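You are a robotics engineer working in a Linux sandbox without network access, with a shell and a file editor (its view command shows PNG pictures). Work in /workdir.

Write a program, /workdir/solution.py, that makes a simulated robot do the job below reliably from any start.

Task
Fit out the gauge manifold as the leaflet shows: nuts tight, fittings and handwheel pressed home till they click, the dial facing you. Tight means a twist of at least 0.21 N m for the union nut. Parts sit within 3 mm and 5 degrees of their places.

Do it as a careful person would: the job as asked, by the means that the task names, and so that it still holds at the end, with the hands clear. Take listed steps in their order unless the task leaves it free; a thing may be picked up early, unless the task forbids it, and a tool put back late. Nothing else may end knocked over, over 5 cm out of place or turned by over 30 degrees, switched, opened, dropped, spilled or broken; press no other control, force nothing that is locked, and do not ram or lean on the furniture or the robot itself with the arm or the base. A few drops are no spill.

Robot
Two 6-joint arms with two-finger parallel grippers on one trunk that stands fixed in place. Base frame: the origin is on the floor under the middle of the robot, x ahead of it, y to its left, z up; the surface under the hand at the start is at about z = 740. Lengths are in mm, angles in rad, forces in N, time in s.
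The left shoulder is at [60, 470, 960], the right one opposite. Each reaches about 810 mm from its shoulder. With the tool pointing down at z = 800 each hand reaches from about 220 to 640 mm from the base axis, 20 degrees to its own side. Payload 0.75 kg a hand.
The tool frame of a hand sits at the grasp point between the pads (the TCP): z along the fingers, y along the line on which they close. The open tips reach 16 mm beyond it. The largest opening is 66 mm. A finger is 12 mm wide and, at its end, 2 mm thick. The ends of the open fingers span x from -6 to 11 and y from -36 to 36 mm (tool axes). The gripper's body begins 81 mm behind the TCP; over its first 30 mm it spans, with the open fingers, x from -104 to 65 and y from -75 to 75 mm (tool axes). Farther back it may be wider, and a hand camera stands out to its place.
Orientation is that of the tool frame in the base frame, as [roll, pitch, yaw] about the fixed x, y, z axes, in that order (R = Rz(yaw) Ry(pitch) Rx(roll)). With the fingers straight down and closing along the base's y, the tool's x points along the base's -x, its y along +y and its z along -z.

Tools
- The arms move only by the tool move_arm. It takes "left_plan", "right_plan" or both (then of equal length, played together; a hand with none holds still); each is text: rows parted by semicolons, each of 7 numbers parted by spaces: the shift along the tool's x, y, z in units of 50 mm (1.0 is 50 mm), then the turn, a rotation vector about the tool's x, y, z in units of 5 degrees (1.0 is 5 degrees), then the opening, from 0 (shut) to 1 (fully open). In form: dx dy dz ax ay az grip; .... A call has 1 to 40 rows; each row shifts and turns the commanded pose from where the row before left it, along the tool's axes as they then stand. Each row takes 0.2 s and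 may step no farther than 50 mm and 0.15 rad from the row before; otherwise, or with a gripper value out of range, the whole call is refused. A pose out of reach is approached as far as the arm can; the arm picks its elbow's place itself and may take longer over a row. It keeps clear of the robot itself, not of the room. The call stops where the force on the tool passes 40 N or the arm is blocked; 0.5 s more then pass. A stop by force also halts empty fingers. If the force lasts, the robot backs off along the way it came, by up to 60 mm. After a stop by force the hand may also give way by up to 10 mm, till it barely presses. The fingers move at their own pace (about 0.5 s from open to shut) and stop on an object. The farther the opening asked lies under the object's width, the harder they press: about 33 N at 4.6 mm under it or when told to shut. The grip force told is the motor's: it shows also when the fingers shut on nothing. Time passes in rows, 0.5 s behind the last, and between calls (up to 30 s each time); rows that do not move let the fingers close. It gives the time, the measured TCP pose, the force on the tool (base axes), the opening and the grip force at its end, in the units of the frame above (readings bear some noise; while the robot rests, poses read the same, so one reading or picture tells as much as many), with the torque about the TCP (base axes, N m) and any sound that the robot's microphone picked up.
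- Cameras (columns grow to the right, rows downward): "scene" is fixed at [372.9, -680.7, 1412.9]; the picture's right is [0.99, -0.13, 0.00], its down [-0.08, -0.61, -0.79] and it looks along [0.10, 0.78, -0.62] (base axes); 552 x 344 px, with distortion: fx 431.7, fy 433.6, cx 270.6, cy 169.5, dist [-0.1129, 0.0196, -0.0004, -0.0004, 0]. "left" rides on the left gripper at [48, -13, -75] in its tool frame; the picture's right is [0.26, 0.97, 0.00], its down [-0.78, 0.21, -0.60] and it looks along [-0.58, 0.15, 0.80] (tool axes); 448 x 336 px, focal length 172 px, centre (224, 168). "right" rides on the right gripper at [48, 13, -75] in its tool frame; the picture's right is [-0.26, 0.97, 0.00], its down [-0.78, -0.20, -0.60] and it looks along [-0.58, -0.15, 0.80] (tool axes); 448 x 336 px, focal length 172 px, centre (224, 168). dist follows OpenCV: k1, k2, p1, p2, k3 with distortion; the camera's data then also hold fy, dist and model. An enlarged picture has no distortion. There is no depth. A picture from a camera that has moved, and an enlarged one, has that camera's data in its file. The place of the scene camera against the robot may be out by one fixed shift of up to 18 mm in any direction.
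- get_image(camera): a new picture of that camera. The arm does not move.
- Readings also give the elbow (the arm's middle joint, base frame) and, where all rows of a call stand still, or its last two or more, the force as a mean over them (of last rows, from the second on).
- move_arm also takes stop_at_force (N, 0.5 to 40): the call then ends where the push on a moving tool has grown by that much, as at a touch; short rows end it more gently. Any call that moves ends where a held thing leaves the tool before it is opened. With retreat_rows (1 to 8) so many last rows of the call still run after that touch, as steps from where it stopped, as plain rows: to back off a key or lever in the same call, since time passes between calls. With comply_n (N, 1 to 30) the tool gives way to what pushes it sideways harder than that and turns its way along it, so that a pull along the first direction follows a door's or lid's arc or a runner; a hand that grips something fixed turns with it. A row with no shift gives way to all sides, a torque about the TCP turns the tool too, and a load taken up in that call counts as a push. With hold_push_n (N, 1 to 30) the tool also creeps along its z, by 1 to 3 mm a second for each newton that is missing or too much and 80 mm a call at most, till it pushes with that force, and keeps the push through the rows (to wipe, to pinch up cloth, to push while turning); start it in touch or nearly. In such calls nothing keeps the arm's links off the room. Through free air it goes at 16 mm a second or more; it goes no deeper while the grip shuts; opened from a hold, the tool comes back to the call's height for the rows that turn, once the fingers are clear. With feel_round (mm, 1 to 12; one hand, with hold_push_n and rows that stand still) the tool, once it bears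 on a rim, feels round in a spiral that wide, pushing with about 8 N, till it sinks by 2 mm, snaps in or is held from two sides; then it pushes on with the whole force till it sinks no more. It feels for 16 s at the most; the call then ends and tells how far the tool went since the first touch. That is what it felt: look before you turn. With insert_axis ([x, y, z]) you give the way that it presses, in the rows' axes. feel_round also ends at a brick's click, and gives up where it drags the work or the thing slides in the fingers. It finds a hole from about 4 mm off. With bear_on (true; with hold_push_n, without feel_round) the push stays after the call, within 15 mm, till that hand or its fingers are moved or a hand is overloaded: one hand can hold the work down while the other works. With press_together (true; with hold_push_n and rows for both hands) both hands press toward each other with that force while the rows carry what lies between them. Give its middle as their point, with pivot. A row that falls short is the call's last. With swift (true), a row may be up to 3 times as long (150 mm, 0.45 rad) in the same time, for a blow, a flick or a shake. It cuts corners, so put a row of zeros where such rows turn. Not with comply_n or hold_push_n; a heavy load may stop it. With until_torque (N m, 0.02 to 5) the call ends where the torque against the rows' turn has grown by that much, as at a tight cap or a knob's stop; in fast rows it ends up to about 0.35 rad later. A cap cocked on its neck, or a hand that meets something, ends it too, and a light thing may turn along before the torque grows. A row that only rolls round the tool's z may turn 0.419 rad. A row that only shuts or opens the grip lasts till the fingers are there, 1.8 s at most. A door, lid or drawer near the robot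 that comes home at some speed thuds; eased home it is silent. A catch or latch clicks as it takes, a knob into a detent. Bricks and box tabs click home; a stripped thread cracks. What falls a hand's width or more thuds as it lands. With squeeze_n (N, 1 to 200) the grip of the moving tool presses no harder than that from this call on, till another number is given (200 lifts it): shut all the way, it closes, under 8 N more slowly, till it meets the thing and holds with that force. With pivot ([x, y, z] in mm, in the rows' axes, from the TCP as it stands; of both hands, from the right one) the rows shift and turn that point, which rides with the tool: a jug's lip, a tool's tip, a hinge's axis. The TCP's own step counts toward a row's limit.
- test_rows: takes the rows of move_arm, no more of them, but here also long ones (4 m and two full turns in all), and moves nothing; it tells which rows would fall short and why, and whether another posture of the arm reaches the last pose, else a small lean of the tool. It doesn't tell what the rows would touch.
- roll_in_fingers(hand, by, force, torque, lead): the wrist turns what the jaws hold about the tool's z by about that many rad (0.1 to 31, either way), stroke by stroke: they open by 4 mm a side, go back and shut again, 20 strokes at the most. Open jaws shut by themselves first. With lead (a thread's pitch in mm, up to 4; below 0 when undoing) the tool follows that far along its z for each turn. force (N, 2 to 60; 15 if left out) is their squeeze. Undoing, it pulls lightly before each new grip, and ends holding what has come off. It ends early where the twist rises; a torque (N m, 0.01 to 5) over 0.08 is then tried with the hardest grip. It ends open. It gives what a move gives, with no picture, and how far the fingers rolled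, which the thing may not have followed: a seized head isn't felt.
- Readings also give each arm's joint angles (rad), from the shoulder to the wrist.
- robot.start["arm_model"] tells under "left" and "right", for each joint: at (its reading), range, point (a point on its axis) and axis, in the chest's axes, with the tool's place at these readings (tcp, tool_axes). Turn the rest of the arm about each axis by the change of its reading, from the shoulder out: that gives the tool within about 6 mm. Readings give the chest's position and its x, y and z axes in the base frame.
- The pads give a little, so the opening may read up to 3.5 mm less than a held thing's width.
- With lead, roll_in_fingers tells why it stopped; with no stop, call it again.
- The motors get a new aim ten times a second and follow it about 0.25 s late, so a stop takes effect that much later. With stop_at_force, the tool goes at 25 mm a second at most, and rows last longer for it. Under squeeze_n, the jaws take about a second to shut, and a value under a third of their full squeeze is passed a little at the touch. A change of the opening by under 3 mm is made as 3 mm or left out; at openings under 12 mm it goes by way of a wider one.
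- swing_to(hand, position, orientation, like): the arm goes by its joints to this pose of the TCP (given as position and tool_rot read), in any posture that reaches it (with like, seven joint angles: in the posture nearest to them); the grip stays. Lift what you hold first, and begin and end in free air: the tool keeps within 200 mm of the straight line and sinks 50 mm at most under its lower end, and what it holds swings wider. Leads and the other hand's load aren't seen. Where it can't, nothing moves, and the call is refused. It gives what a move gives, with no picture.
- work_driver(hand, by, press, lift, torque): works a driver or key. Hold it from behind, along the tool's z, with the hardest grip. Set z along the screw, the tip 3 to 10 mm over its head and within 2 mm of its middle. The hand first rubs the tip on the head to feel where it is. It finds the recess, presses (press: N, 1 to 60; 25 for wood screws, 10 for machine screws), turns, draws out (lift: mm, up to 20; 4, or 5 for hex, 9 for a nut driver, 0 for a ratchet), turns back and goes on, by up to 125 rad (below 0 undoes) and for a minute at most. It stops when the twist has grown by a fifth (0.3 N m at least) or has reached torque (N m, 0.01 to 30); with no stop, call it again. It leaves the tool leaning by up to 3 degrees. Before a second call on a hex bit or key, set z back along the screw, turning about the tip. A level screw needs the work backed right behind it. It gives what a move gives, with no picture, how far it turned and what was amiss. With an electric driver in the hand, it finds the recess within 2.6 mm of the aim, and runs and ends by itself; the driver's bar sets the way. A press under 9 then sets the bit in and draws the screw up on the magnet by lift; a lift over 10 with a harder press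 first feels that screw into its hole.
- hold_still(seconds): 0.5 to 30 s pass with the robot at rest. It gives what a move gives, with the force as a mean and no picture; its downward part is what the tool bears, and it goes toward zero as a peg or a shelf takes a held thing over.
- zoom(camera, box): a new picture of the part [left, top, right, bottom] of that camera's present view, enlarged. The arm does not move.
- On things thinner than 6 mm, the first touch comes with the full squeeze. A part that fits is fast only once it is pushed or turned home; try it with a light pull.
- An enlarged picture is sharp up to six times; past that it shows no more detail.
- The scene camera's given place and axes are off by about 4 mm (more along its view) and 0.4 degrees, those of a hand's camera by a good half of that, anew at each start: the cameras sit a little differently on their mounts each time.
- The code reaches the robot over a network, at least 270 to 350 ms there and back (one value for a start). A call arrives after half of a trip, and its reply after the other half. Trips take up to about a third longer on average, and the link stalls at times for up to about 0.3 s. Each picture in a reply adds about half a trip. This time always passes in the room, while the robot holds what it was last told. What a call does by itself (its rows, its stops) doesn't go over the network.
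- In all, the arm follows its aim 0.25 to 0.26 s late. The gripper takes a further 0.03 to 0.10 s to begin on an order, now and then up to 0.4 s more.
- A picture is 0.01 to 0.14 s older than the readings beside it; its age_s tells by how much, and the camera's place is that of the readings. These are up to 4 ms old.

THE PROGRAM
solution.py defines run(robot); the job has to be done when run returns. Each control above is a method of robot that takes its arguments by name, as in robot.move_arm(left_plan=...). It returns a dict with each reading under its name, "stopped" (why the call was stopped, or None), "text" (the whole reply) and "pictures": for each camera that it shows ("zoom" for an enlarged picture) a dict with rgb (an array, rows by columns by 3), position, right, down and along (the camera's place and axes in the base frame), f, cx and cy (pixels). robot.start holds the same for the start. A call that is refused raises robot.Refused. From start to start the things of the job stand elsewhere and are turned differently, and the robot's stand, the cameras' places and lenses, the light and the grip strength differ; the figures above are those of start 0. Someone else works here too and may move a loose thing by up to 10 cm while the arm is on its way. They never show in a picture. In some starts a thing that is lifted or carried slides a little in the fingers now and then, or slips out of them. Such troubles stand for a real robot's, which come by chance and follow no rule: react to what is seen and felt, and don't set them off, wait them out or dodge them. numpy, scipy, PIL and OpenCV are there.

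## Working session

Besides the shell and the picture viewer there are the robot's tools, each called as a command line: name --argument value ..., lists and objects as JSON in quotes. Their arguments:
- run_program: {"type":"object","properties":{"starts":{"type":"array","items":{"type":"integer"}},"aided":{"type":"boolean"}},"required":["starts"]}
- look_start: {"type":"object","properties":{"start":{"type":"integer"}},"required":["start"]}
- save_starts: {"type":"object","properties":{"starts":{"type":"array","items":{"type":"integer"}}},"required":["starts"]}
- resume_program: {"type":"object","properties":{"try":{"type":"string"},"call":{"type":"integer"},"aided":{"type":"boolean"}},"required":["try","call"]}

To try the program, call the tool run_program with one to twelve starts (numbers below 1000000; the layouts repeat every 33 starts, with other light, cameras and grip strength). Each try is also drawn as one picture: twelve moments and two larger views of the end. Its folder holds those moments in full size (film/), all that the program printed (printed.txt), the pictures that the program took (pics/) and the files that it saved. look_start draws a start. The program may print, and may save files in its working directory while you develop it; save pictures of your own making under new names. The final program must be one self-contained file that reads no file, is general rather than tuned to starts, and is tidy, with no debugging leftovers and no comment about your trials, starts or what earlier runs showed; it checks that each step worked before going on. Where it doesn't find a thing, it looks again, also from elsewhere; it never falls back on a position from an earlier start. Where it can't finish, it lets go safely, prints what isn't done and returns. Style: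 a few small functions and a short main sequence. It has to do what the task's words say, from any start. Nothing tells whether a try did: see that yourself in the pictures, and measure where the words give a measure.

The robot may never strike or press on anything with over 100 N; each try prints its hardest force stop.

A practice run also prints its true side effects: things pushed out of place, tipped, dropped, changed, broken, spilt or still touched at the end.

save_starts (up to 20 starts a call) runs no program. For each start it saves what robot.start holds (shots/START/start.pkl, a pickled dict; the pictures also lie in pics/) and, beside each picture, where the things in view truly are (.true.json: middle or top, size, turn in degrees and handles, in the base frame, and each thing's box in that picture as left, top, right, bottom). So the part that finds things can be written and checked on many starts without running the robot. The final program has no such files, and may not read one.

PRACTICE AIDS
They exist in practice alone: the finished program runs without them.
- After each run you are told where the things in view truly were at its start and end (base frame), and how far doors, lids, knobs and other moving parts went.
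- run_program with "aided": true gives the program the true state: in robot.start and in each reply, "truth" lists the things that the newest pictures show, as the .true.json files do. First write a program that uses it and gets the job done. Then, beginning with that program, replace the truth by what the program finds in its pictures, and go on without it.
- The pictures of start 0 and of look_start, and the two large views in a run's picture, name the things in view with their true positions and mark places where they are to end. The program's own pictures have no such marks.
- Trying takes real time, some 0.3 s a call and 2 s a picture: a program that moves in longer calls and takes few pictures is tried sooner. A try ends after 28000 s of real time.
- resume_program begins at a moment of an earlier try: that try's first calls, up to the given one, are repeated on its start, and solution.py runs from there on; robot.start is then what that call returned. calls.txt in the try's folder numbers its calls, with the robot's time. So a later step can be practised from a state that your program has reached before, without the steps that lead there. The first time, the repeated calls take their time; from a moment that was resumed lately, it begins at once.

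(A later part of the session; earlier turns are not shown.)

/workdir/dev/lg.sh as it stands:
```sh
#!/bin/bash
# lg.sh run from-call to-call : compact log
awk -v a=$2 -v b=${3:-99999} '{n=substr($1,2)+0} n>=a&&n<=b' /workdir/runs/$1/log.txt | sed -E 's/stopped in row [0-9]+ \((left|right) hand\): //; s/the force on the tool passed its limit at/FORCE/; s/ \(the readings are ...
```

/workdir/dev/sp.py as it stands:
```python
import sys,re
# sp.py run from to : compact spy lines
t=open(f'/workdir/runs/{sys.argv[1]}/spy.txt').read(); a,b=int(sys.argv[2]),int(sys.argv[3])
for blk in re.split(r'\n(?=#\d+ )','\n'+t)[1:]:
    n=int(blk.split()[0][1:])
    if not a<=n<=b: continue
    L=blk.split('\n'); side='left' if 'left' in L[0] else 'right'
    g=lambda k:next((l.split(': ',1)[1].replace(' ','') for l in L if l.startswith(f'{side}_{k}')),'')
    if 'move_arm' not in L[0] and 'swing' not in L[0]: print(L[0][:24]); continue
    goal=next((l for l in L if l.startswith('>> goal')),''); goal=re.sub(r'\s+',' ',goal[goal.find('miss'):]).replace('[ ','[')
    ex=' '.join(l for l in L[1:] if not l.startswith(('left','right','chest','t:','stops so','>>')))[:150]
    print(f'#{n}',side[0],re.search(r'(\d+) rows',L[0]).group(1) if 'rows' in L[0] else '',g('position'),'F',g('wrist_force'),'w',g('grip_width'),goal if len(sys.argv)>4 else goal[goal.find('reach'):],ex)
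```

```bash
cd /workdir/dev; ./lg.sh 037_start105 135 175 | cut -c1-200; python3 sp.py 037_start105 148 158 v| cut -c1-220; ./lg.sh 037_start99 630 680 | cut -c1-200;  python3 sp.py 037_start99 645 654 v| cut -c1-220
```

```text
#139 push True 5.7@0/0.9 5.7@0/0.9 4.7@1/0.3 4.3@1/0.3 4.3@1/0.3 4.1@2/0.2 4.2@3/0.7 4.2@4/0.5 4.1@5/0.4 4.1@6/0.4 3.8@7/0.4 2.8@9/0.2 2.5@9/0.3 2.5@10/0.3 2.5@12/0.3 2.5@15/0.3 2.0@18/0.6 1.8@18/0.7 
#143 look ferrule n73 s0.83 True at [-0.6,53.4,49.8] moved [-0.6,-0.6,-0.9] tilt 0.2 
#143 carried True
#143 STEP 2 ferrule vent real 328s
#143 CARRY ferrule [-27.6,24.4,1.2] tilt 0 right cost 35 cant -0 tool 12/12 reach 513/537 to [0.0,-12.0,50.7]
#146 look ferrule n81 s0.81 True at [-28.5,24.0,1.2] moved [-0.9,-0.4,-0.0] tilt 0.1 
#156 !! Upset FORCE 48 N
#156 recover 
#158 CARRY ferrule [-28.5,24.0,1.2] tilt 0 right cost 33 cant 0 tool 12/12 reach 515/498 to [0.0,-12.0,50.7]
#159 reset right  [0.2,0.9,1.4] w 25.0 
#162 look ferrule n108 s0.93 True at [-29.4,24.3,1.7] moved [-0.9,0.3,0.5] tilt 0.3 
#168 hand ferrule n78 s0.90 moved(tool) [-0.5,0.0,0.4] [0.3,0.2,-0.1] w 14.7
#171 hand ferrule n73 s0.83 moved(tool) [-0.3,-0.1,0.6] [-0.0,-0.6,0.0] w 14.7
#148 r 4 [429.4,-75.3,792.0] F [-5.3,-3.0,24.1] w 25.1 miss [0.16 -1.2 -0.51 -0.36 1.25 0.01] read-aim [0.19 -1.15 -0.61 -0.53 1.52 0.07] sense [0 1 1 0 -1 1] reach 512 
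#149 r 2 [429.1,-75.7,792.2] F [-5.7,-6.6,9.6] w 24.8 miss [0.05 -0.06 0.06 -0.39 -0.68 -0.23] read-aim [0.21 -0.41 -0.37 -0.51 0.01 -0.04] sense [-1 0 0 1 1 0] reach 513 
#150 r 4 [429.5,-75.1,791.9] F [-6.5,-4.1,28.4] w 26.1 miss [0.14 -1.31 -0.34 -0.35 0.9 0.08] read-aim [0.33 -1.86 -0.7 -0.66 1.45 0.14] sense [-1 1 1 1 -1 1] reach 512 
#151 r 2 [429.4,-75.5,792.1] F [-5.1,-4.0,19.4] w 25.4 miss [0.04 -0.08 0.02 -0.38 -0.72 -0.07] read-aim [0.3 -1.13 -0.5 -0.87 0.08 0.19] sense [-1 0 0 1 1 0] reach 512 
#152 r 2 [429.2,-75.6,792.3] F [0.9,1.1,16.9] w 25.3 miss [-0.07 -0.04 0.08 -0. -0.82 0. ] read-aim [0.01 -0.93 -0.37 -0.8 -0.39 0.23] sense [1 0 0 0 1 0] reach 512 
#153 r 2 [429.1,-75.7,792.4] F [5.8,6.5,15.9] w 25.0 miss [-0.06 -0. 0. 0. -0.71 0. ] read-aim [-0.02 -0.86 -0.35 -0.77 -0.68 0.24] sense [1 0 0 0 1 0] reach 512 
#154 r 2 [429.0,-76.0,792.6] F [-1.9,-4.3,9.5] w 24.2 miss [-0.07 0.1 -0.25 0.1 -0.26 -0.63] read-aim [-0.06 -0.74 -0.59 -0.67 -0.59 -0.39] sense [1 0 0 0 1 0] reach 512 
#155 r 4 [429.3,-75.8,792.2] F [-8.6,-8.6,31.2] w 24.2 miss [0.05 -1.4 -0.33 -0.14 1.2 -0.52] read-aim [0.23 -2.61 -0.86 -0.79 0.94 -0.41] sense [-1 1 1 0 -1 1] reach 511 
#156 r 4 [429.0,-75.5,792.4] F [-5.1,-5.8,2.0] w 25.0  stopped in row 4 (right hand): the force on the tool passed its limit at 48 N (the readings are from after the stop); the commanded pose is now the me
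#157 r 2 [429.0,-75.5,792.5] F [-4.0,-4.3,-0.3] w 25.0  
#158 r 6 [424.6,-77.7,818.3] F [-0.1,-1.4,-6.3] w 25.0 miss [0.01 1.13 0.68 0.62 -0.67 -0.03] read-aim [-0.1 1.54 0.49 -0.06 -0.52 0.15] sense [0 -1 -1 1 1 -1] reach 516 
#631 look nut n0 s0.00 False at [37.1,-19.7,1.2] moved [0.0,0.0,0.0] tilt 0.1 
#636 look nut n173 s0.91 True at [37.5,-20.9,2.0] moved [0.4,-1.2,0.8] tilt 0.6 
#651 !! Upset FORCE 40 N
#652 !! Upset FORCE 40 N
#654 hand nut n100 s0.62 moved(tool) [14.1,-4.0,2.8] [13.9,45.6,-0.4] w 30.4
#655 reset right held [0.5,1.2,3.3] w 30.4 
#658 hand nut n146 s0.91 moved(tool) [1.2,0.3,0.2] [-1.1,0.2,0.3] w 30.4
#673 push True 7.0@0/0.9 5.8@1/0.5 2.0@1/0.8 0.7@1/0.9 0.1@1/0.7 0.2@1/0.6 0.2@2/0.6 0.2@3/0.7 0.2@4/0.6 0.0@5/0.3 0.2@6/0.4
#677 look nut n166 s0.92 True at [-0.1,-78.9,52.3] moved [-0.1,-0.9,0.6] tilt 0.7 
#677 carried True
#677 SCREW right tool 0 span 170
#645 r 2 [496.0,-15.0,769.9] F [4.3,-0.1,-2.4] w 40.8 miss [-0.16 0. 0. 0. -0.09 0. ] read-aim [-0.52 1.54 0.64 -0.06 -0.45 0.18] sense [1 0 0 0 1 0] reach 588 
#646 r 2 [495.9,-15.1,770.1] F [4.3,1.4,-1.9] w 40.6 miss [-0.15 -0.01 -0. -0.06 -0.03 0.01] read-aim [-0.59 1.55 0.64 -0.11 -0.43 0.18] sense [1 0 0 0 1 0] reach 588 
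#647 r 2 [495.6,-15.1,770.5] F [-1.7,-6.8,-0.5] w 40.6 miss [-0.16 0.01 -0.1 0. 0.08 -0. ] read-aim [-0.67 1.56 0.54 -0.11 -0.34 0.18] sense [1 0 0 0 1 0] reach 588 
#648 r 2 [495.5,-15.0,770.6] F [4.0,0.3,-1.4] w 40.6 miss [-0.09 -0.01 -0.02 -0.01 0.04 0.06] read-aim [-0.69 1.56 0.52 -0.12 -0.33 0.24] sense [1 0 0 0 1 0] reach 588 
#649 r 2 [494.7,-14.5,771.8] F [-7.5,-12.9,0.0] w 40.6 miss [-0.06 -0.02 -0.18 0.03 0.3 0.02] read-aim [-0.7 1.54 0.35 -0.09 0.03 0.26] sense [1 0 0 0 0 0] reach 588 
#650 r 2 [494.3,-12.0,772.7] F [3.5,0.6,0.0] w 30.4  
#651 r 4 [493.1,-12.6,776.1] F [-0.9,-1.1,-1.1] w 30.4  stopped in row 4 (right hand): the force on the tool passed its limit at 40 N (the readings are from after the stop); the commanded pose is now the me
#652 r 4 [493.9,-12.4,781.5] F [-16.5,-20.9,2.7] w 30.4  stopped in row 2 (right hand): the force on the tool passed its limit at 40 N (the readings are from after the stop); the commanded pose is now the me
#653 r 4 [494.1,-11.8,799.8] F [-3.4,-4.3,-6.8] w 30.4 miss [0.05 -0.85 0.58 -0.05 -0.29 0.44] read-aim [0.05 2.03 0.76 -0.32 -0.64 0.62] sense [0 -1 -1 1 1 -1] reach 586 
#654 zoom {'camera': 'ri
```

View /workdir/runs/037_start115/film.png

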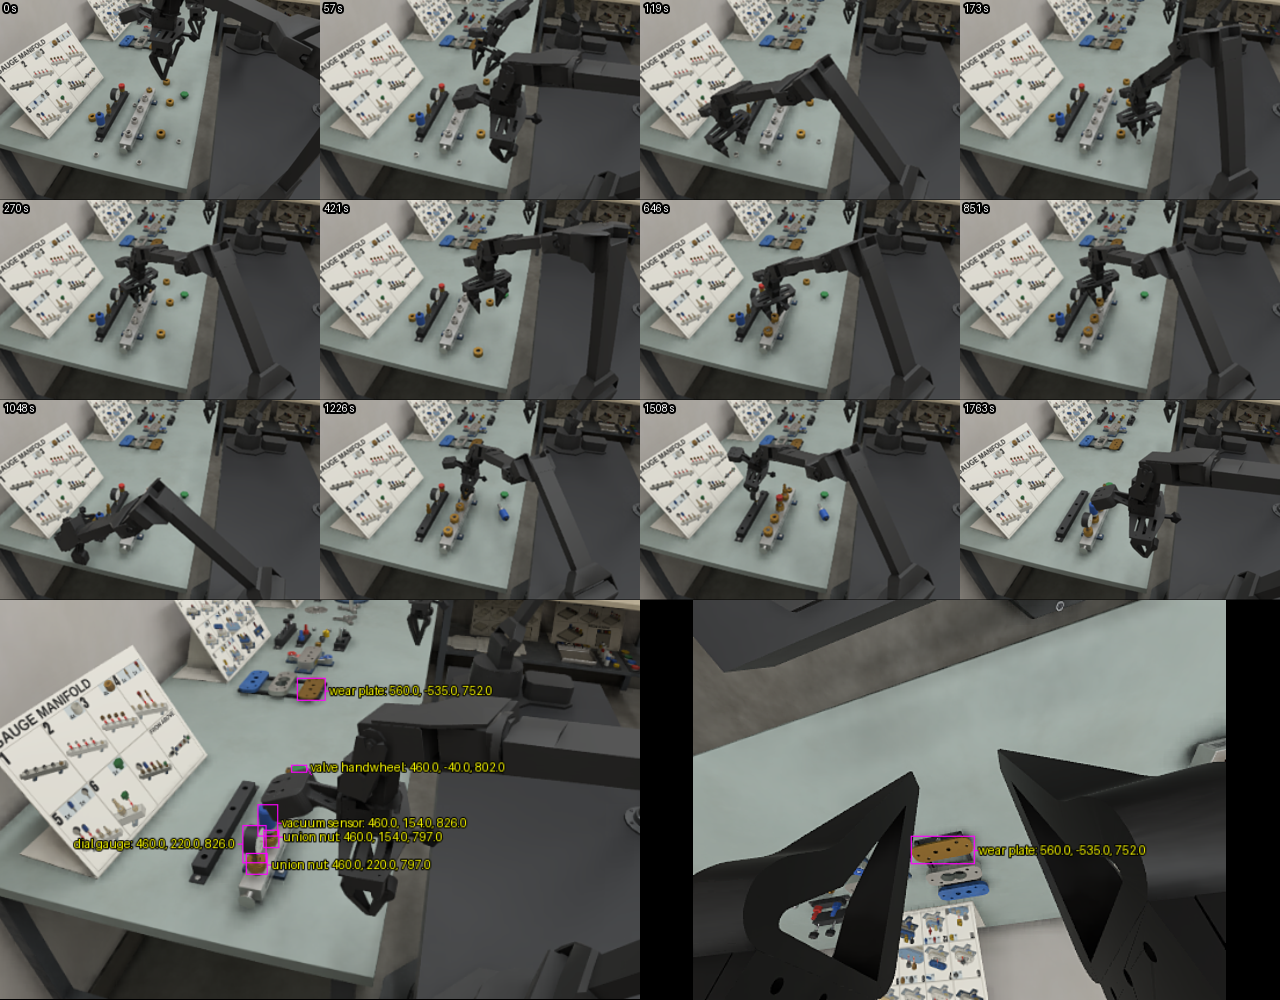

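```bash
cd /workdir/dev; for x in 030_start15:348 030_start7:227 031_start14:460 033_start2:333 034_start0:134 034_start13:300 035_start34:451 035_start34:849 035_start37:231 035_start37:398 035_start37:555 035_start38:177; do r=${x%:*}; n=${x#*:}; echo "== $x"; python3 sp.py $r $((n-3)) $n | grep -v zoom | sed -E 's/F \[[^]]*\]//; s/\((left|right) hand.*//' | tail -2 | tr '\n' ' '; echo; done
```

```text
== 030_start15:348
#347 l 2 [446.2,2.3,810.0]  w 22.1   #348 l 19 [440.2,-0.2,815.6]  w 0.0  stopped in row 1  
== 030_start7:227
#226 l 2 [370.1,205.2,764.4]  w 30.8   #227 l 4 [371.8,203.8,779.3]  w 0.0  stopped in row 4  
== 031_start14:460
#459 r 2 [340.5,-214.2,763.9]  w 30.9   #460 r 4 [343.6,-212.9,779.8]  w 0.0  stopped in row 4  
== 033_start2:333
#331 l 4 [480.9,143.1,768.2]  w 31.0 reach 512  #333 l 20 [482.2,130.9,855.6]  w 0.0  stopped in row 6  
== 034_start0:134
#133 l 2 [452.7,49.1,818.3]  w 0.0  stopped in row 2  #134 l 2 [452.7,49.2,818.5]  w 0.0   
== 034_start13:300
#298 r 4 [403.3,7.0,770.4]  w 14.3 reach 548  #300 r 27 [383.2,-22.1,858.9]  w 0.0  stopped in row 5  
== 035_start34:451
#450 l 2 [406.8,277.8,808.5]  w 22.5 reach 401  #451 l 3 [410.2,286.5,808.3]  w 0.0  stopped in row 3  
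== 035_start34:849
#847 l 4 [514.5,33.8,853.7]  w 23.9 reach 559  #849 l 15 [448.6,89.8,911.3]  w 0.0  stopped in row 9  
== 035_start37:231
#229 l 4 [533.9,37.6,773.5]  w 14.6 reach 547  #231 l 13 [491.8,3.2,828.5]  w 0.0  stopped in row 7  
== 035_start37:398
#396 l 4 [295.0,21.1,767.3]  w 30.7 reach 509  #398 l 12 [428.4,78.9,831.4]  w 0.0  stopped in row 8  
== 035_start37:555
#553 l 4 [304.5,2.0,777.0]  w 30.9 reach 443  #555 l 35 [379.7,31.9,825.5]  w 0.0  stopped in row 19  
== 035_start38:177
#175 l 4 [491.8,128.8,772.1]  w 14.8 reach 565  #177 l 32 [490.7,128.0,840.3]  w 0.0  stopped in row 4  
```

```bash
cd /workdir/dev; ls; wc -l src/*.py
```

```text
__pycache__
armfit.py
build.py
bun3.py
bundle.py
bundle2.py
circ.py
ck.py
e1.py
e10.py
e2.py
e3.py
e4.py
e5.py
e6.py
e7.py
e8.py
e9.py
ed.py
fing.py
fit0.py
fit1.py
fric.py
lg.sh
lib0.py
lk.py
mkx.py
mont.py
par.sh
plot.py
sect.sh
show.py
sol.py
sp.py
spyread.py
src
src_031
src_033
src_034
src_036
src_v1
stiff.py
sumr.sh
t_cal.py
t_click.py
t_col.py
t_cov.py
t_cov2.py
t_dry.py
t_fer.py
t_fit.py
t_h3.py
t_hard.py
t_hard2.py
t_inhand.py
t_inhand2.py
t_loc.py
t_loose.py
t_plan.py
t_prof.py
t_reach.py
t_rng.py
t_sag.py
t_seed.py
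t_share.py
t_sim.py
t_tip.py
t_x.py
unwarp.py
vis.py
x_body.py
xe.py
xh.py
xk.py
xm.py
xr.py
xs.py
xt.py
  277 src/10_geometry.py
  252 src/20_vision.py
  177 src/25_parts.py
  305 src/30_arm.py
  209 src/40_cell.py
  337 src/45_plan.py
  261 src/50_moves.py
   63 src/60_main.py
 1881 total
```

```bash
cd /workdir/dev; cat src/10_geometry.py src/20_vision.py
```

```text
"""Fit out the gauge manifold: ferrules, union nuts, fittings, handwheel.

All places are in the manifold's frame (mm): the origin is on the bench under
the bar, x runs across it away from the robot, y along it and z up.  Each arm
calibrates itself in that frame from its own camera's pictures of the manifold.
"""
from contextlib import suppress
from dataclasses import dataclass
from functools import cache
from itertools import combinations, product

import cv2
import numpy as np
from scipy.ndimage import gaussian_filter1d
from scipy.spatial.transform import Rotation

UP = np.array([0.0, 0.0, 1.0])
BENCH_Z = 740.0

# The manifold and its rack.
PORTS = {"dial": 120.0, "sensor": 54.0, "vent": -12.0, "hose": -78.0}
PORT_TOP, VALVE_Y, STEM_TOP = 56.0, -140.0, 62.0
FEET_Y = (87.0, -111.0)
RACK_X = 110.0
SLOTS = {"vent": -110.0, "dial": -40.0, "hose": 30.0, "sensor": 100.0}

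# Each part as slices from its foot up: from, to, half sizes in x and y, radius.
SHAPES = {
    "ferrule": [(0, 12, 0, 0, 8)],
    "nut": [(0, 18.5, 0, 0, 16)],
    "handwheel": [(0, 14, 0, 0, 8), (14, 24, 0, 0, 16.5)],
    "hose": [(0, 40, 0, 0, 6), (40, 52, 0, 0, 9), (52, 78, 0, 0, 7)],
    "vent": [(0, 40, 0, 0, 6), (40, 56, 0, 0, 11), (56, 70, 0, 0, 12.5)],
    "sensor": [(0, 40, 0, 0, 6), (40, 88, 0, 0, 15), (88, 96, 0, 0, 6)],
    "dial": [(0, 47, 0, 0, 7), (54, 89, 11, 24.5, 0), (47, 96, 11, 17, 0)],
}

# The arms.
UPPER_ARM, FOREARM, HAND, ELBOW_BEND = 305.87, 300.0, 199.8, 0.196
SHOULDERS = {"left": np.array([60.0, 470.0, 960.0]), "right": np.array([60.0, -470.0, 960.0])}
FULL_OPENING = 66.0
PAD_X, TIP_Z = 3.15, 16.0


class Failed(Exception):
    """A step could not be done."""


class Upset(Failed):
    """A move did not go as planned, but the step may be tried again."""


# ---------------------------------------------------------------- geometry

def vec(*values):
    return np.array(values, float)


def unit(v):
    return v / np.linalg.norm(v, axis=-1, keepdims=True)


def rot_z(a):
    c, s, o = np.cos(a), np.sin(a), 0.0 * a
    return np.array([[c, s, o], [-s, c, o], [o, o, o + 1]]).T


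def rot_y(a):
    c, s, o = np.cos(a), np.sin(a), 0.0 * a
    return np.array([[c, o, -s], [o, o + 1, o], [s, o, c]]).T


def turn(rotvec):
    return Rotation.from_rotvec(rotvec).as_matrix()


def rotvec(R):
    return Rotation.from_matrix(R).as_rotvec()


def attitude(yaw, tilt):
    """Tool axes: fingers down, leaning `tilt` degrees toward the heading `yaw`."""
    return rot_z(np.radians(yaw)) @ rot_y(np.pi - np.radians(tilt))


@dataclass
class Pose:
    """A place and axes, or a row of such."""
    p: np.ndarray
    R: np.ndarray

    def __matmul__(self, other):
        if isinstance(other, Pose):
            return Pose(self.p + (self.R @ other.p[..., None])[..., 0], self.R @ other.R)
        return (self.p[:, None] if self.p.ndim > 1 else self.p) + np.asarray(other, float) @ self.R.swapaxes(-1, -2)

    def __getitem__(self, which):
        return Pose(self.p[which], self.R[which])

    def inv(self):
        return Pose(-self.R.T @ self.p, self.R.T)

    def shifted(self, by):
        return Pose(self.p + by, self.R)

    def nudged(self, step):
        """Shifted by step[:3] and turned about its own origin by step[3:]."""
        return Pose(self.p + step[:3], turn(step[3:]) @ self.R)

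    def minus(self, other):
        return np.r_[self.p - other.p, rotvec(self.R @ other.R.T)]

    def swung(self, centre, angle):
        """Turned about the upright line through `centre`."""
        Q = rot_z(angle)
        return Pose(centre + Q @ (self.p - centre), Q @ self.R)


def upright(p, yaw=0.0):
    return Pose(np.array(p, float), rot_z(yaw))


def links(q):
    """Joint points, joint axes and tool pose, measured from the shoulder, for joint angles or a row of such."""
    q = q.T
    waist = rot_z(q[0])
    fore = waist @ rot_y(q[1] + q[2])
    rolled = fore @ rot_z(q[3])
    R = rolled @ rot_y(q[4]) @ rot_z(q[5])
    elbow = UPPER_ARM * (waist @ rot_y(q[1] + ELBOW_BEND))[..., 2]
    wrist = elbow + FOREARM * fore[..., 2]
    points = np.array([0 * elbow, 0 * elbow, elbow, wrist, wrist, wrist])
    axes = np.array([waist[..., 2], waist[..., 1], waist[..., 1], fore[..., 2], rolled[..., 1], R[..., 2]])
    return points, axes, Pose(wrist + HAND * R[..., 2], R)


def forward(q):
    return links(q)[2]


def inverse(pose):
    """Joint angles for a tool pose measured from the shoulder."""
    x, y, z = (pose.p - HAND * pose.R[..., 2]).T
    bend = np.arccos(np.clip((x * x + y * y + z * z - UPPER_ARM ** 2 - FOREARM ** 2) / (2 * UPPER_ARM * FOREARM), -1, 1))
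    lean = np.arctan2(np.hypot(x, y), z) - np.arctan2(FOREARM * np.sin(bend), UPPER_ARM + FOREARM * np.cos(bend))
    waist = np.arctan2(y, x)
    W = (rot_y(-lean - bend) @ rot_z(-waist) @ pose.R).T
    return vec(waist, lean - ELBOW_BEND, bend + ELBOW_BEND, np.arctan2(W[2, 1], W[2, 0]),
               np.arccos(np.clip(W[2, 2], -1, 1)), np.arctan2(W[1, 2], -W[0, 2])).T


def jacobian(q, point):
    """How a point riding on the tool shifts, and the tool turns, with each joint."""
    points, axes, _ = links(q)
    return np.vstack([np.cross(axes, point - points).T, axes.T])


def solid(x, y, z0, z1, half_x=0.0, half_y=0.0, radius=0.0):
    """An upright box, cylinder or rounded box."""
    return vec(x, y, z0, z1, half_x, half_y, radius)


def beyond(a, b):
    """Signed distance to a corner, from those to its two faces."""
    return np.where((a > 0) & (b > 0), np.sqrt(a * a + b * b), np.maximum(a, b))


def distances(points, solids):
    """Signed distance from each point to each solid."""
    s, p = np.asarray(solids), points[..., None, :]
    side = beyond(np.abs(p[..., 0] - s[:, 0]) - s[:, 4], np.abs(p[..., 1] - s[:, 1]) - s[:, 5]) - s[:, 6]
    return beyond(side, np.maximum(s[:, 2] - p[..., 2], p[..., 2] - s[:, 3]))


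def clearance(points, solids, enough=20.0):
    """The least distance from a cloud of points, or from each of several, to the solids, up to `enough`."""
    s, corners = np.asarray(solids), points.reshape(-1, 3)
    half = s[:, 4:6] + s[:, 6:] + enough
    near = ((np.c_[s[:, :2] - half, s[:, 2] - enough] < corners.max(0))
            & (np.c_[s[:, :2] + half, s[:, 3] + enough] > corners.min(0))).all(1)
    return distances(points, s[near]).min((-2, -1), initial=enough)


def hidden(eye, points, solids):
    """Which points have a solid's bounding box between them and the eye."""
    s = np.asarray(solids)
    half = s[:, 4:6] + 0.9 * s[:, 6:] - 0.5
    low, high = np.c_[s[:, :2] - half, s[:, 2] + 0.5], np.c_[s[:, :2] + half, s[:, 3] - 0.5]
    start, way = points[:, None], (eye - points)[:, None] + 1e-9
    a, b = (low - start) / way, (high - start) / way
    enter, leave = np.minimum(a, b).max(-1), np.maximum(a, b).min(-1)
    return ((enter < leave) & (leave > 0) & (enter < 1)).any(1)


def fixture_solids():
    solids = [solid(0, -4.7, 10, 38, 18.5, 164), solid(0, 172, 10, 38, 15, 14),
              solid(0, VALVE_Y, 38, 50, radius=13), solid(0, VALVE_Y, 50, STEM_TOP, radius=4),
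              solid(RACK_X, -5, 0, 25, 15, 130), solid(RACK_X, -5, 0, 6.5, 15, 148)]
    solids += [solid(0, y, 0, 10.5, 39, 10.5) for y in FEET_Y]
    solids += [solid(x, y, 10, 13.7, radius=5.8) for x in (-31, 31) for y in FEET_Y]
    return solids + [solid(0, y, 38, PORT_TOP, radius=12.5) for y in PORTS.values()]


@dataclass(eq=False)
class Part:
    """A part, with its frame at the middle of its foot and z along its axis."""
    kind: str
    pose: Pose
    fitted: bool = False

    @property
    def foot(self):
        return self.pose.p

    @property
    def standing(self):
        return self.pose.R[2, 2] > 0.97

    @property
    def middle(self):
        return self.pose @ middle_of(self.kind)

    def solids(self):
        solids, square = [], abs(self.pose.R[0, 0]) > 0.98
        for z0, z1, half_x, half_y, radius in SHAPES[self.kind]:
            if self.standing:
                x, y, _ = self.pose @ (UP * (z0 + z1) / 2)
                size = (half_x, half_y, radius) if square else (0, 0, np.hypot(half_x, half_y) + radius)
                solids.append(solid(x, y, self.foot[2] + z0, self.foot[2] + z1, *size))
            else:
                thick = radius + half_x
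                spine = lattice([0], np.linspace(-1, 1, 3 if half_y else 1) * max(half_y - thick, 0),
                                np.linspace(z0 + 4, z1 - 4, int((z1 - z0) / 10) + 1))
                solids += [solid(x, y, 0, z + thick, radius=thick) for x, y, z in self.pose @ spine]
        return solids


def middle_of(kind):
    return UP * SHAPES[kind][-1][1] / 2


def ring(z, radius, count):
    a = np.arange(count) * 2 * np.pi / count
    return np.c_[radius * np.cos(a), radius * np.sin(a), np.full(count, z)]


@cache
def hull_points(kind):
    return np.concatenate([ring(z, radius, 10) if radius else lattice([-half_x, half_x], [-half_y, 0, half_y], [z])
                           for z0, z1, half_x, half_y, radius in SHAPES[kind] for z in np.linspace(z0, z1, 3)])


def finger_corners(width, side):
    """Cross-sections (level, corner, xyz) of one finger in the tool frame."""
    levels = [(TIP_Z, -1.7, 8.0, 0.0, 2.4), (-32, -20, 18.5, 4.7, 23), (-48, -29, 30, 6, 26), (-72, -20, 21, 6, 27)]
    return np.array([[(x, side * (width / 2 + y), z) for x, y in ((x0, y0), (x1, y0), (x1, y1), (x0, y1))]
                     for z, x0, x1, y0, y1 in levels])


def lattice(xs, ys, zs):
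    return np.stack(np.meshgrid(xs, ys, zs), -1).reshape(-1, 3).astype(float)


@cache
def hand_points(width, side):
    """Points on the fingers, and on the gripper's body and camera, in the tool frame."""
    fingers = []
    for corners in (finger_corners(width, 1), finger_corners(width, -1)):
        rings = np.concatenate([np.linspace(a, b, count)[:-1] for a, b, count in zip(corners, corners[1:], (10, 4, 4))])
        fingers.append(np.linspace(rings, np.roll(rings, 1, 1), 4)[:-1].reshape(-1, 3))
    across, camera = np.linspace(-75, 75, 13), -side * vec(2, 13, 24)
    body = [lattice([-18, 0, 18], across, [-75]), lattice([-26, 26], across, [-97]),
            lattice(np.linspace(-102, -38, 6), np.linspace(-24, 24, 5), [-94]),
            lattice([-104], [-24, 0, 24], [-108, -122, -136]),
            lattice([55], camera, [-71]), lattice([43, 67], camera, [-83]),
            lattice([33], [-25, 0, 25], np.arange(-112, -215, -12))]
    return np.concatenate(fingers), np.concatenate(body)


# ---------------------------------------------------------------- pictures

class Picture:
    """A pinhole picture, the pose of its camera and the pixels that the hand covers."""

    def __init__(self, data, pose=None):
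        self.rgb = data["rgb"].astype(np.float32)
        self.f, self.centre = data["f"], vec(data["cx"], data["cy"]) - 0.5
        self.size = vec(*self.rgb.shape[1::-1])
        axes = turn(rotvec(np.column_stack([data["right"], data["down"], data["along"]])))
        self.pose = pose or Pose(np.array(data["position"], float), axes)
        self.covered = np.zeros(self.rgb.shape[:2], np.uint8)
        grey = self.rgb.mean(2)
        self.grey = grey / np.clip(np.percentile(grey, 75), 60, None)
        red, green, blue = cv2.split(np.log(cv2.GaussianBlur(self.rgb, (0, 0), 0.7) + 15))
        self.colour = cv2.merge([0.3 * (red + green + blue), red - green, green - blue])

    def pixels(self, local):
        return self.centre + self.f * local[..., :2] / np.maximum(local[..., 2:], 1.0)

    def project(self, points):
        return self.pixels(self.pose.inv() @ points)

    def on_level(self, uv, z):
        """Where the ray through a pixel meets the height z."""
        ray = self.pose.R @ np.r_[(uv - self.centre) / self.f, 1.0]
        return self.pose.p + ray * (z - self.pose.p[2]) / min(ray[2], -1e-6)

    def paint(self, mask, points, border):
        """Mark in a mask the convex body that the points span."""
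        hull = cv2.convexHull(self.project(points).clip(-1e4, 1e4).astype(np.int32))
        cv2.fillConvexPoly(mask, hull, 1)
        cv2.polylines(mask, [hull], True, 1, border)

    def shows(self, uv):
        inside = ((uv > 3) & (uv < self.size - 4)).all(-1)
        u, v = np.moveaxis(np.round(uv).clip(0, self.size - 1).astype(int), -1, 0)
        return inside & (self.covered[v, u] == 0)


# An edge model is an array (sample, 3, xyz) of point, tangent and way to the brighter side.

def line(a, b, bright, count):
    a, b = vec(*a), vec(*b)
    points = a + (np.arange(count)[:, None] + 0.5) / count * (b - a)
    return np.stack(np.broadcast_arrays(points, unit(b - a), vec(*bright)), 1)


def circle(centre, radius, bright_outside, count=24):
    a = np.arange(count) * 2 * np.pi / count
    out = np.c_[np.cos(a), np.sin(a), 0 * a]
    return np.stack([vec(*centre) + radius * out, np.cross(UP, out), out if bright_outside else -out], 1)


def hexagon(centre, radius):
    corners = [centre + radius * vec(np.sin(a), np.cos(a), 0) for a in np.arange(7) * np.pi / 3]
    return np.concatenate([line(a, b, unit(centre - (a + b) / 2), 2) for a, b in zip(corners, corners[1:])])


def outline(a, b, out, z0, z1, eye, bright_outside, count):
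    """The outline of an upright face from a to b: its foot if it faces the eye, else its top."""
    out = vec(*out, 0)
    z = z0 if (eye[:2] - a) @ out[:2] > 0 else z1
    return line((*a, z), (*b, z), out if bright_outside else -out, count)


def fixture_edges(eye):
    edges = [hexagon(vec(x, y, 13.7), 5.8) for x in (-31, 31) for y in FEET_Y]
    edges += [hexagon(vec(RACK_X + 0.7, y, 6.7), 5.9) for y in (-144.8, 135.2)]
    for y in PORTS.values():
        edges += [circle((0, y, PORT_TOP), 8.77, True), circle((0, y, PORT_TOP), 11.73, False)]
    edges.append(outline((-15, -168.5), (15, -168.5), (0, -1), 9.6, 38.1, eye, False, 5))
    for s in (-1, 1):
        edges.append(outline((18.5 * s, -165), (18.5 * s, 155), (s, 0), 9.6, 38.1, eye, False, 30))
        x = RACK_X + 0.7 + 14.9 * s
        edges.append(outline((x, -130), (x, 120), (s, 0), 0, 25, eye, True, 24))
        for y in FEET_Y:
            edges.append(outline((39.2 * s, y - 8), (39.2 * s, y + 8), (s, 0), 0, 10.6, eye, True, 5))
            edges += [outline((22 * s, y + 10.5 * t), (38 * s, y + 10.5 * t), (0, t), 0, 10.6, eye, True, 5)
                      for t in (-1, 1)]
    return np.concatenate(edges)


def finger_edges(width):
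    edges = []
    for s in (-1, 1):
        y = s * width / 2
        outer, back = vec(8.0, y + 2.4 * s, TIP_Z), vec(0.206, 0.425 * s, -1)
        inner, flank = vec(-1.7, y, TIP_Z), vec(-0.35, 0.096 * s, -1)
        edges += [line(outer + back, outer + 25 * back, (0, s, 1), 14),
                  line((7.0, y, TIP_Z), (-0.7, y, TIP_Z), (0, -s, 0), 10),
                  line(inner + flank, inner + 40 * flank, (0, -s, 0), 14)]
    return np.concatenate(edges)


def project_edges(pic, edges, in_camera):
    """Pixels of the samples and their normals toward the brighter side."""
    points = edges[:, 0]
    uv = pic.pixels(in_camera @ points)
    along = pic.pixels(in_camera @ (points + 0.1 * edges[:, 1])) - uv
    bright = pic.pixels(in_camera @ (points + 0.1 * edges[:, 2])) - uv
    normal = unit(np.c_[-along[:, 1], along[:, 0]] + 1e-12)
    return uv, normal * np.sign((normal * bright).sum(1))[:, None]


def find_steps(image, uv, normal, reach):
    """Offset along each normal of the best step (dark to bright, or any change of colour), and its strength."""
    t = np.arange(-reach - 2, reach + 2.01, 0.5)
    at = (uv[:, None] + t[:, None] * normal[:, None]).astype(np.float32)
    profile = cv2.remap(image, at, None, cv2.INTER_LINEAR, borderMode=cv2.BORDER_REPLICATE)
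    slope = 2 * gaussian_filter1d(profile, 1.6, axis=1, order=1, mode="nearest")
    if image.ndim == 3:
        slope = np.linalg.norm(slope, axis=2)
    peak = (slope >= np.roll(slope, 1, 1)) & (slope >= np.roll(slope, -1, 1)) & (np.abs(t) <= reach)
    merit = np.where(peak, slope * np.exp(-0.5 * (t / reach) ** 2), 0)
    i, k = np.arange(len(uv)), merit.argmax(1).clip(1, len(t) - 2)
    before, top, after = slope[i, k - 1], slope[i, k], slope[i, k + 1]
    offset = t[k] + 0.25 * (before - after) / np.minimum(before - 2 * top + after, -1e-6)
    return offset, np.where(merit[i, k] > 0, top, 0)


PROBES = np.diag([1e-2] * 3 + [1e-4] * 3)


@dataclass
class Fit:
    pose: Pose
    information: np.ndarray
    found: int
    share: float

    @property
    def merit(self):
        return self.found * self.share ** 2


def align(pic, model, prior, spread, reach, start=None, thing=None):
    """Refine a pose until the model's edges lie on the picture's.

    model(pose) gives pairs of image and edges.  The pose is that of the edges'
    frame, or, where `thing` gives that frame, the pose of the camera.
    `spread` is the covariance of `prior`, `reach` the first search range in pixels.
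    """
    pose, stiffness = start or prior, np.linalg.inv(spread)
    finest = 1.5 * np.sqrt(pic.f / 172)
    in_camera = (lambda x: x.inv() @ thing) if thing else (lambda x: pic.pose.inv() @ x)
    for reach in np.geomspace(max(reach, 1.5 * finest), finest, 5):
        points, normals, targets, weights = [], [], [], []
        for image, edges in model(pose):
            uv, normal = project_edges(pic, edges, in_camera(pose))
            seen = pic.shows(uv)
            if not seen.any():
                return Fit(pose, np.zeros((6, 6)), 0, 0.0)
            offset, strength = find_steps(image, uv[seen], normal[seen], reach)
            points.append(edges[seen, 0])
            normals.append(normal[seen])
            targets.append(uv[seen] + offset[:, None] * normal[seen])
            weights.append(np.clip(strength / 0.05, 0, 1) * (strength > 0.012))
        points, normals, targets, weights = map(np.concatenate, (points, normals, targets, weights))

        def misfit(x):
            return ((pic.pixels(in_camera(x) @ points) - targets) * normals).sum(1)

        for _ in range(3):
            r = misfit(pose)
            J = np.array([(misfit(pose.nudged(d)) - r) / d.sum() for d in PROBES]).T
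            w = weights ** 2 / (1 + (4 * r / reach) ** 2) / (0.4 * reach) ** 2
            information = J.T @ (w[:, None] * J)
            pose = pose.nudged(-np.linalg.solve(information + stiffness,
                                                J.T @ (w * r) + stiffness @ pose.minus(prior)))
    good = (weights > 0.25) & (np.abs(misfit(pose)) < 0.5 * finest)
    return Fit(pose, information, int(good.sum()), good.sum() / max(len(good), 1))


def spread_of(shift, degrees):
    return np.diag(np.r_[np.broadcast_to(shift, 3), np.radians(np.broadcast_to(degrees, 3))] ** 2.0)


def edge_field(image, blur, floor):
    """Gradient directions of the image, fading out where it is flat."""
    smooth = cv2.GaussianBlur(image, (0, 0), blur)
    gradient = np.dstack([cv2.Sobel(smooth, cv2.CV_32F, 1, 0), cv2.Sobel(smooth, cv2.CV_32F, 0, 1)]) / 8
    return gradient / (np.linalg.norm(gradient, axis=2, keepdims=True) + floor)


def coarse_turns(pic, edges, degrees):
    """The few turns of the camera, within so many degrees, that best lay the edges on the picture."""
    field = edge_field(pic.grey, 1.6 * pic.f / 172, 0.012) * (pic.covered == 0)[..., None]
    _, normal = project_edges(pic, edges, pic.pose.inv())
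    across, about = np.arange(-degrees, degrees + 0.1, 0.8), np.arange(-degrees, degrees + 0.1, 2.0) * 0.7
    turns = np.radians(np.stack(np.meshgrid(across, across, about), -1).reshape(-1, 3))
    local = pic.pose.inv() @ edges[:, 0]
    score = []
    for chunk in np.array_split(turns, len(turns) // 500 + 1):
        uv = pic.pixels(local @ turn(chunk))
        u, v = np.moveaxis(np.round(uv).clip(0, pic.size - 1).astype(int), -1, 0)
        score.append((field[v, u] * normal).sum((1, 2)))
    score, best = np.concatenate(score), []
    for _ in range(4):
        best.append(turns[score.argmax()])
        score[np.linalg.norm((turns - best[-1]) * [1, 1, 0.5], axis=1) < np.radians(2)] = -np.inf
    return [Pose(pic.pose.p, pic.pose.R @ turn(t)) for t in best]


def locate_camera(pic, solids, spread):
    """Fit the camera's pose to the manifold in its picture; None if the manifold is not made out."""
    def model(pose):
        edges = fixture_edges(pose.p)
        return [(pic.grey, edges[~hidden(pose.p, edges[:, 0], solids)])]

    distance = np.linalg.norm(pic.pose.p - vec(0, np.clip(pic.pose.p[1], -150, 150), 40))
    doubt = np.sqrt(np.diag(spread)[3:].max()) + np.sqrt(np.diag(spread)[:3].max()) / distance
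    if doubt > np.radians(1.2):
        starts, reach = coarse_turns(pic, model(pic.pose)[0][1], min(13, 3 * np.degrees(doubt))), 0.035
    else:
        starts, reach = [pic.pose], 2.5 * doubt
    fit = max((align(pic, model, pic.pose, spread, reach * pic.f, start, upright([0, 0, 0])) for start in starts),
              key=lambda fit: fit.merit)
    return fit if fit.found >= (100 if len(starts) > 1 else 30) and fit.share > 0.55 else None


def colour_blobs(pic, channel):
    """Middles of the largest patches in which one colour channel clearly leads."""
    rgb = cv2.GaussianBlur(pic.rgb, (0, 0), 1)
    lead = (rgb[..., channel] + 10) / (np.delete(rgb, channel, 2).max(2) + 10)
    mask = (lead > (1.7, 1.25, 1.45)[channel]) & (pic.covered == 0)
    _, _, stats, middles = cv2.connectedComponentsWithStats(mask.astype(np.uint8))
    order = 1 + np.argsort(-stats[1:, cv2.CC_STAT_AREA])[:12]
    return [(middles[i], stats[i, cv2.CC_STAT_AREA]) for i in order]


def guess_manifold(pic, bench=BENCH_Z):
    """Rough pose of the manifold in the picture's frame, from the red vent and the blue sensor in the rack."""
    def candidates(channel, height, face):
        for uv, area in colour_blobs(pic, channel):
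            place = pic.on_level(uv, bench + height)
            size = area * ((pic.pose.inv() @ place)[2] / pic.f) ** 2 / face
            if 0.25 < size < 2.5:
                yield place, abs(np.log(size))

    span, guesses = SLOTS["sensor"] - SLOTS["vent"], []
    for vent, vent_doubt in candidates(0, 68, 600):
        for sensor, sensor_doubt in candidates(2, 70, 1400):
            way = sensor - vent
            stretch, heading = np.hypot(*way[:2]) / span, np.arctan2(-way[0], way[1])
            if 0.8 < stretch < 1.25 and abs(heading) < 0.8:
                middle = vec(*(vent + sensor)[:2] / 2, bench)
                origin = middle - rot_z(heading) @ vec(RACK_X, SLOTS["vent"] + span / 2, 0)
                guesses.append((vent_doubt + sensor_doubt + 8 * abs(stretch - 1), Pose(origin, rot_z(heading))))
    return min(guesses, key=lambda guess: guess[0])[1] if guesses else None
```

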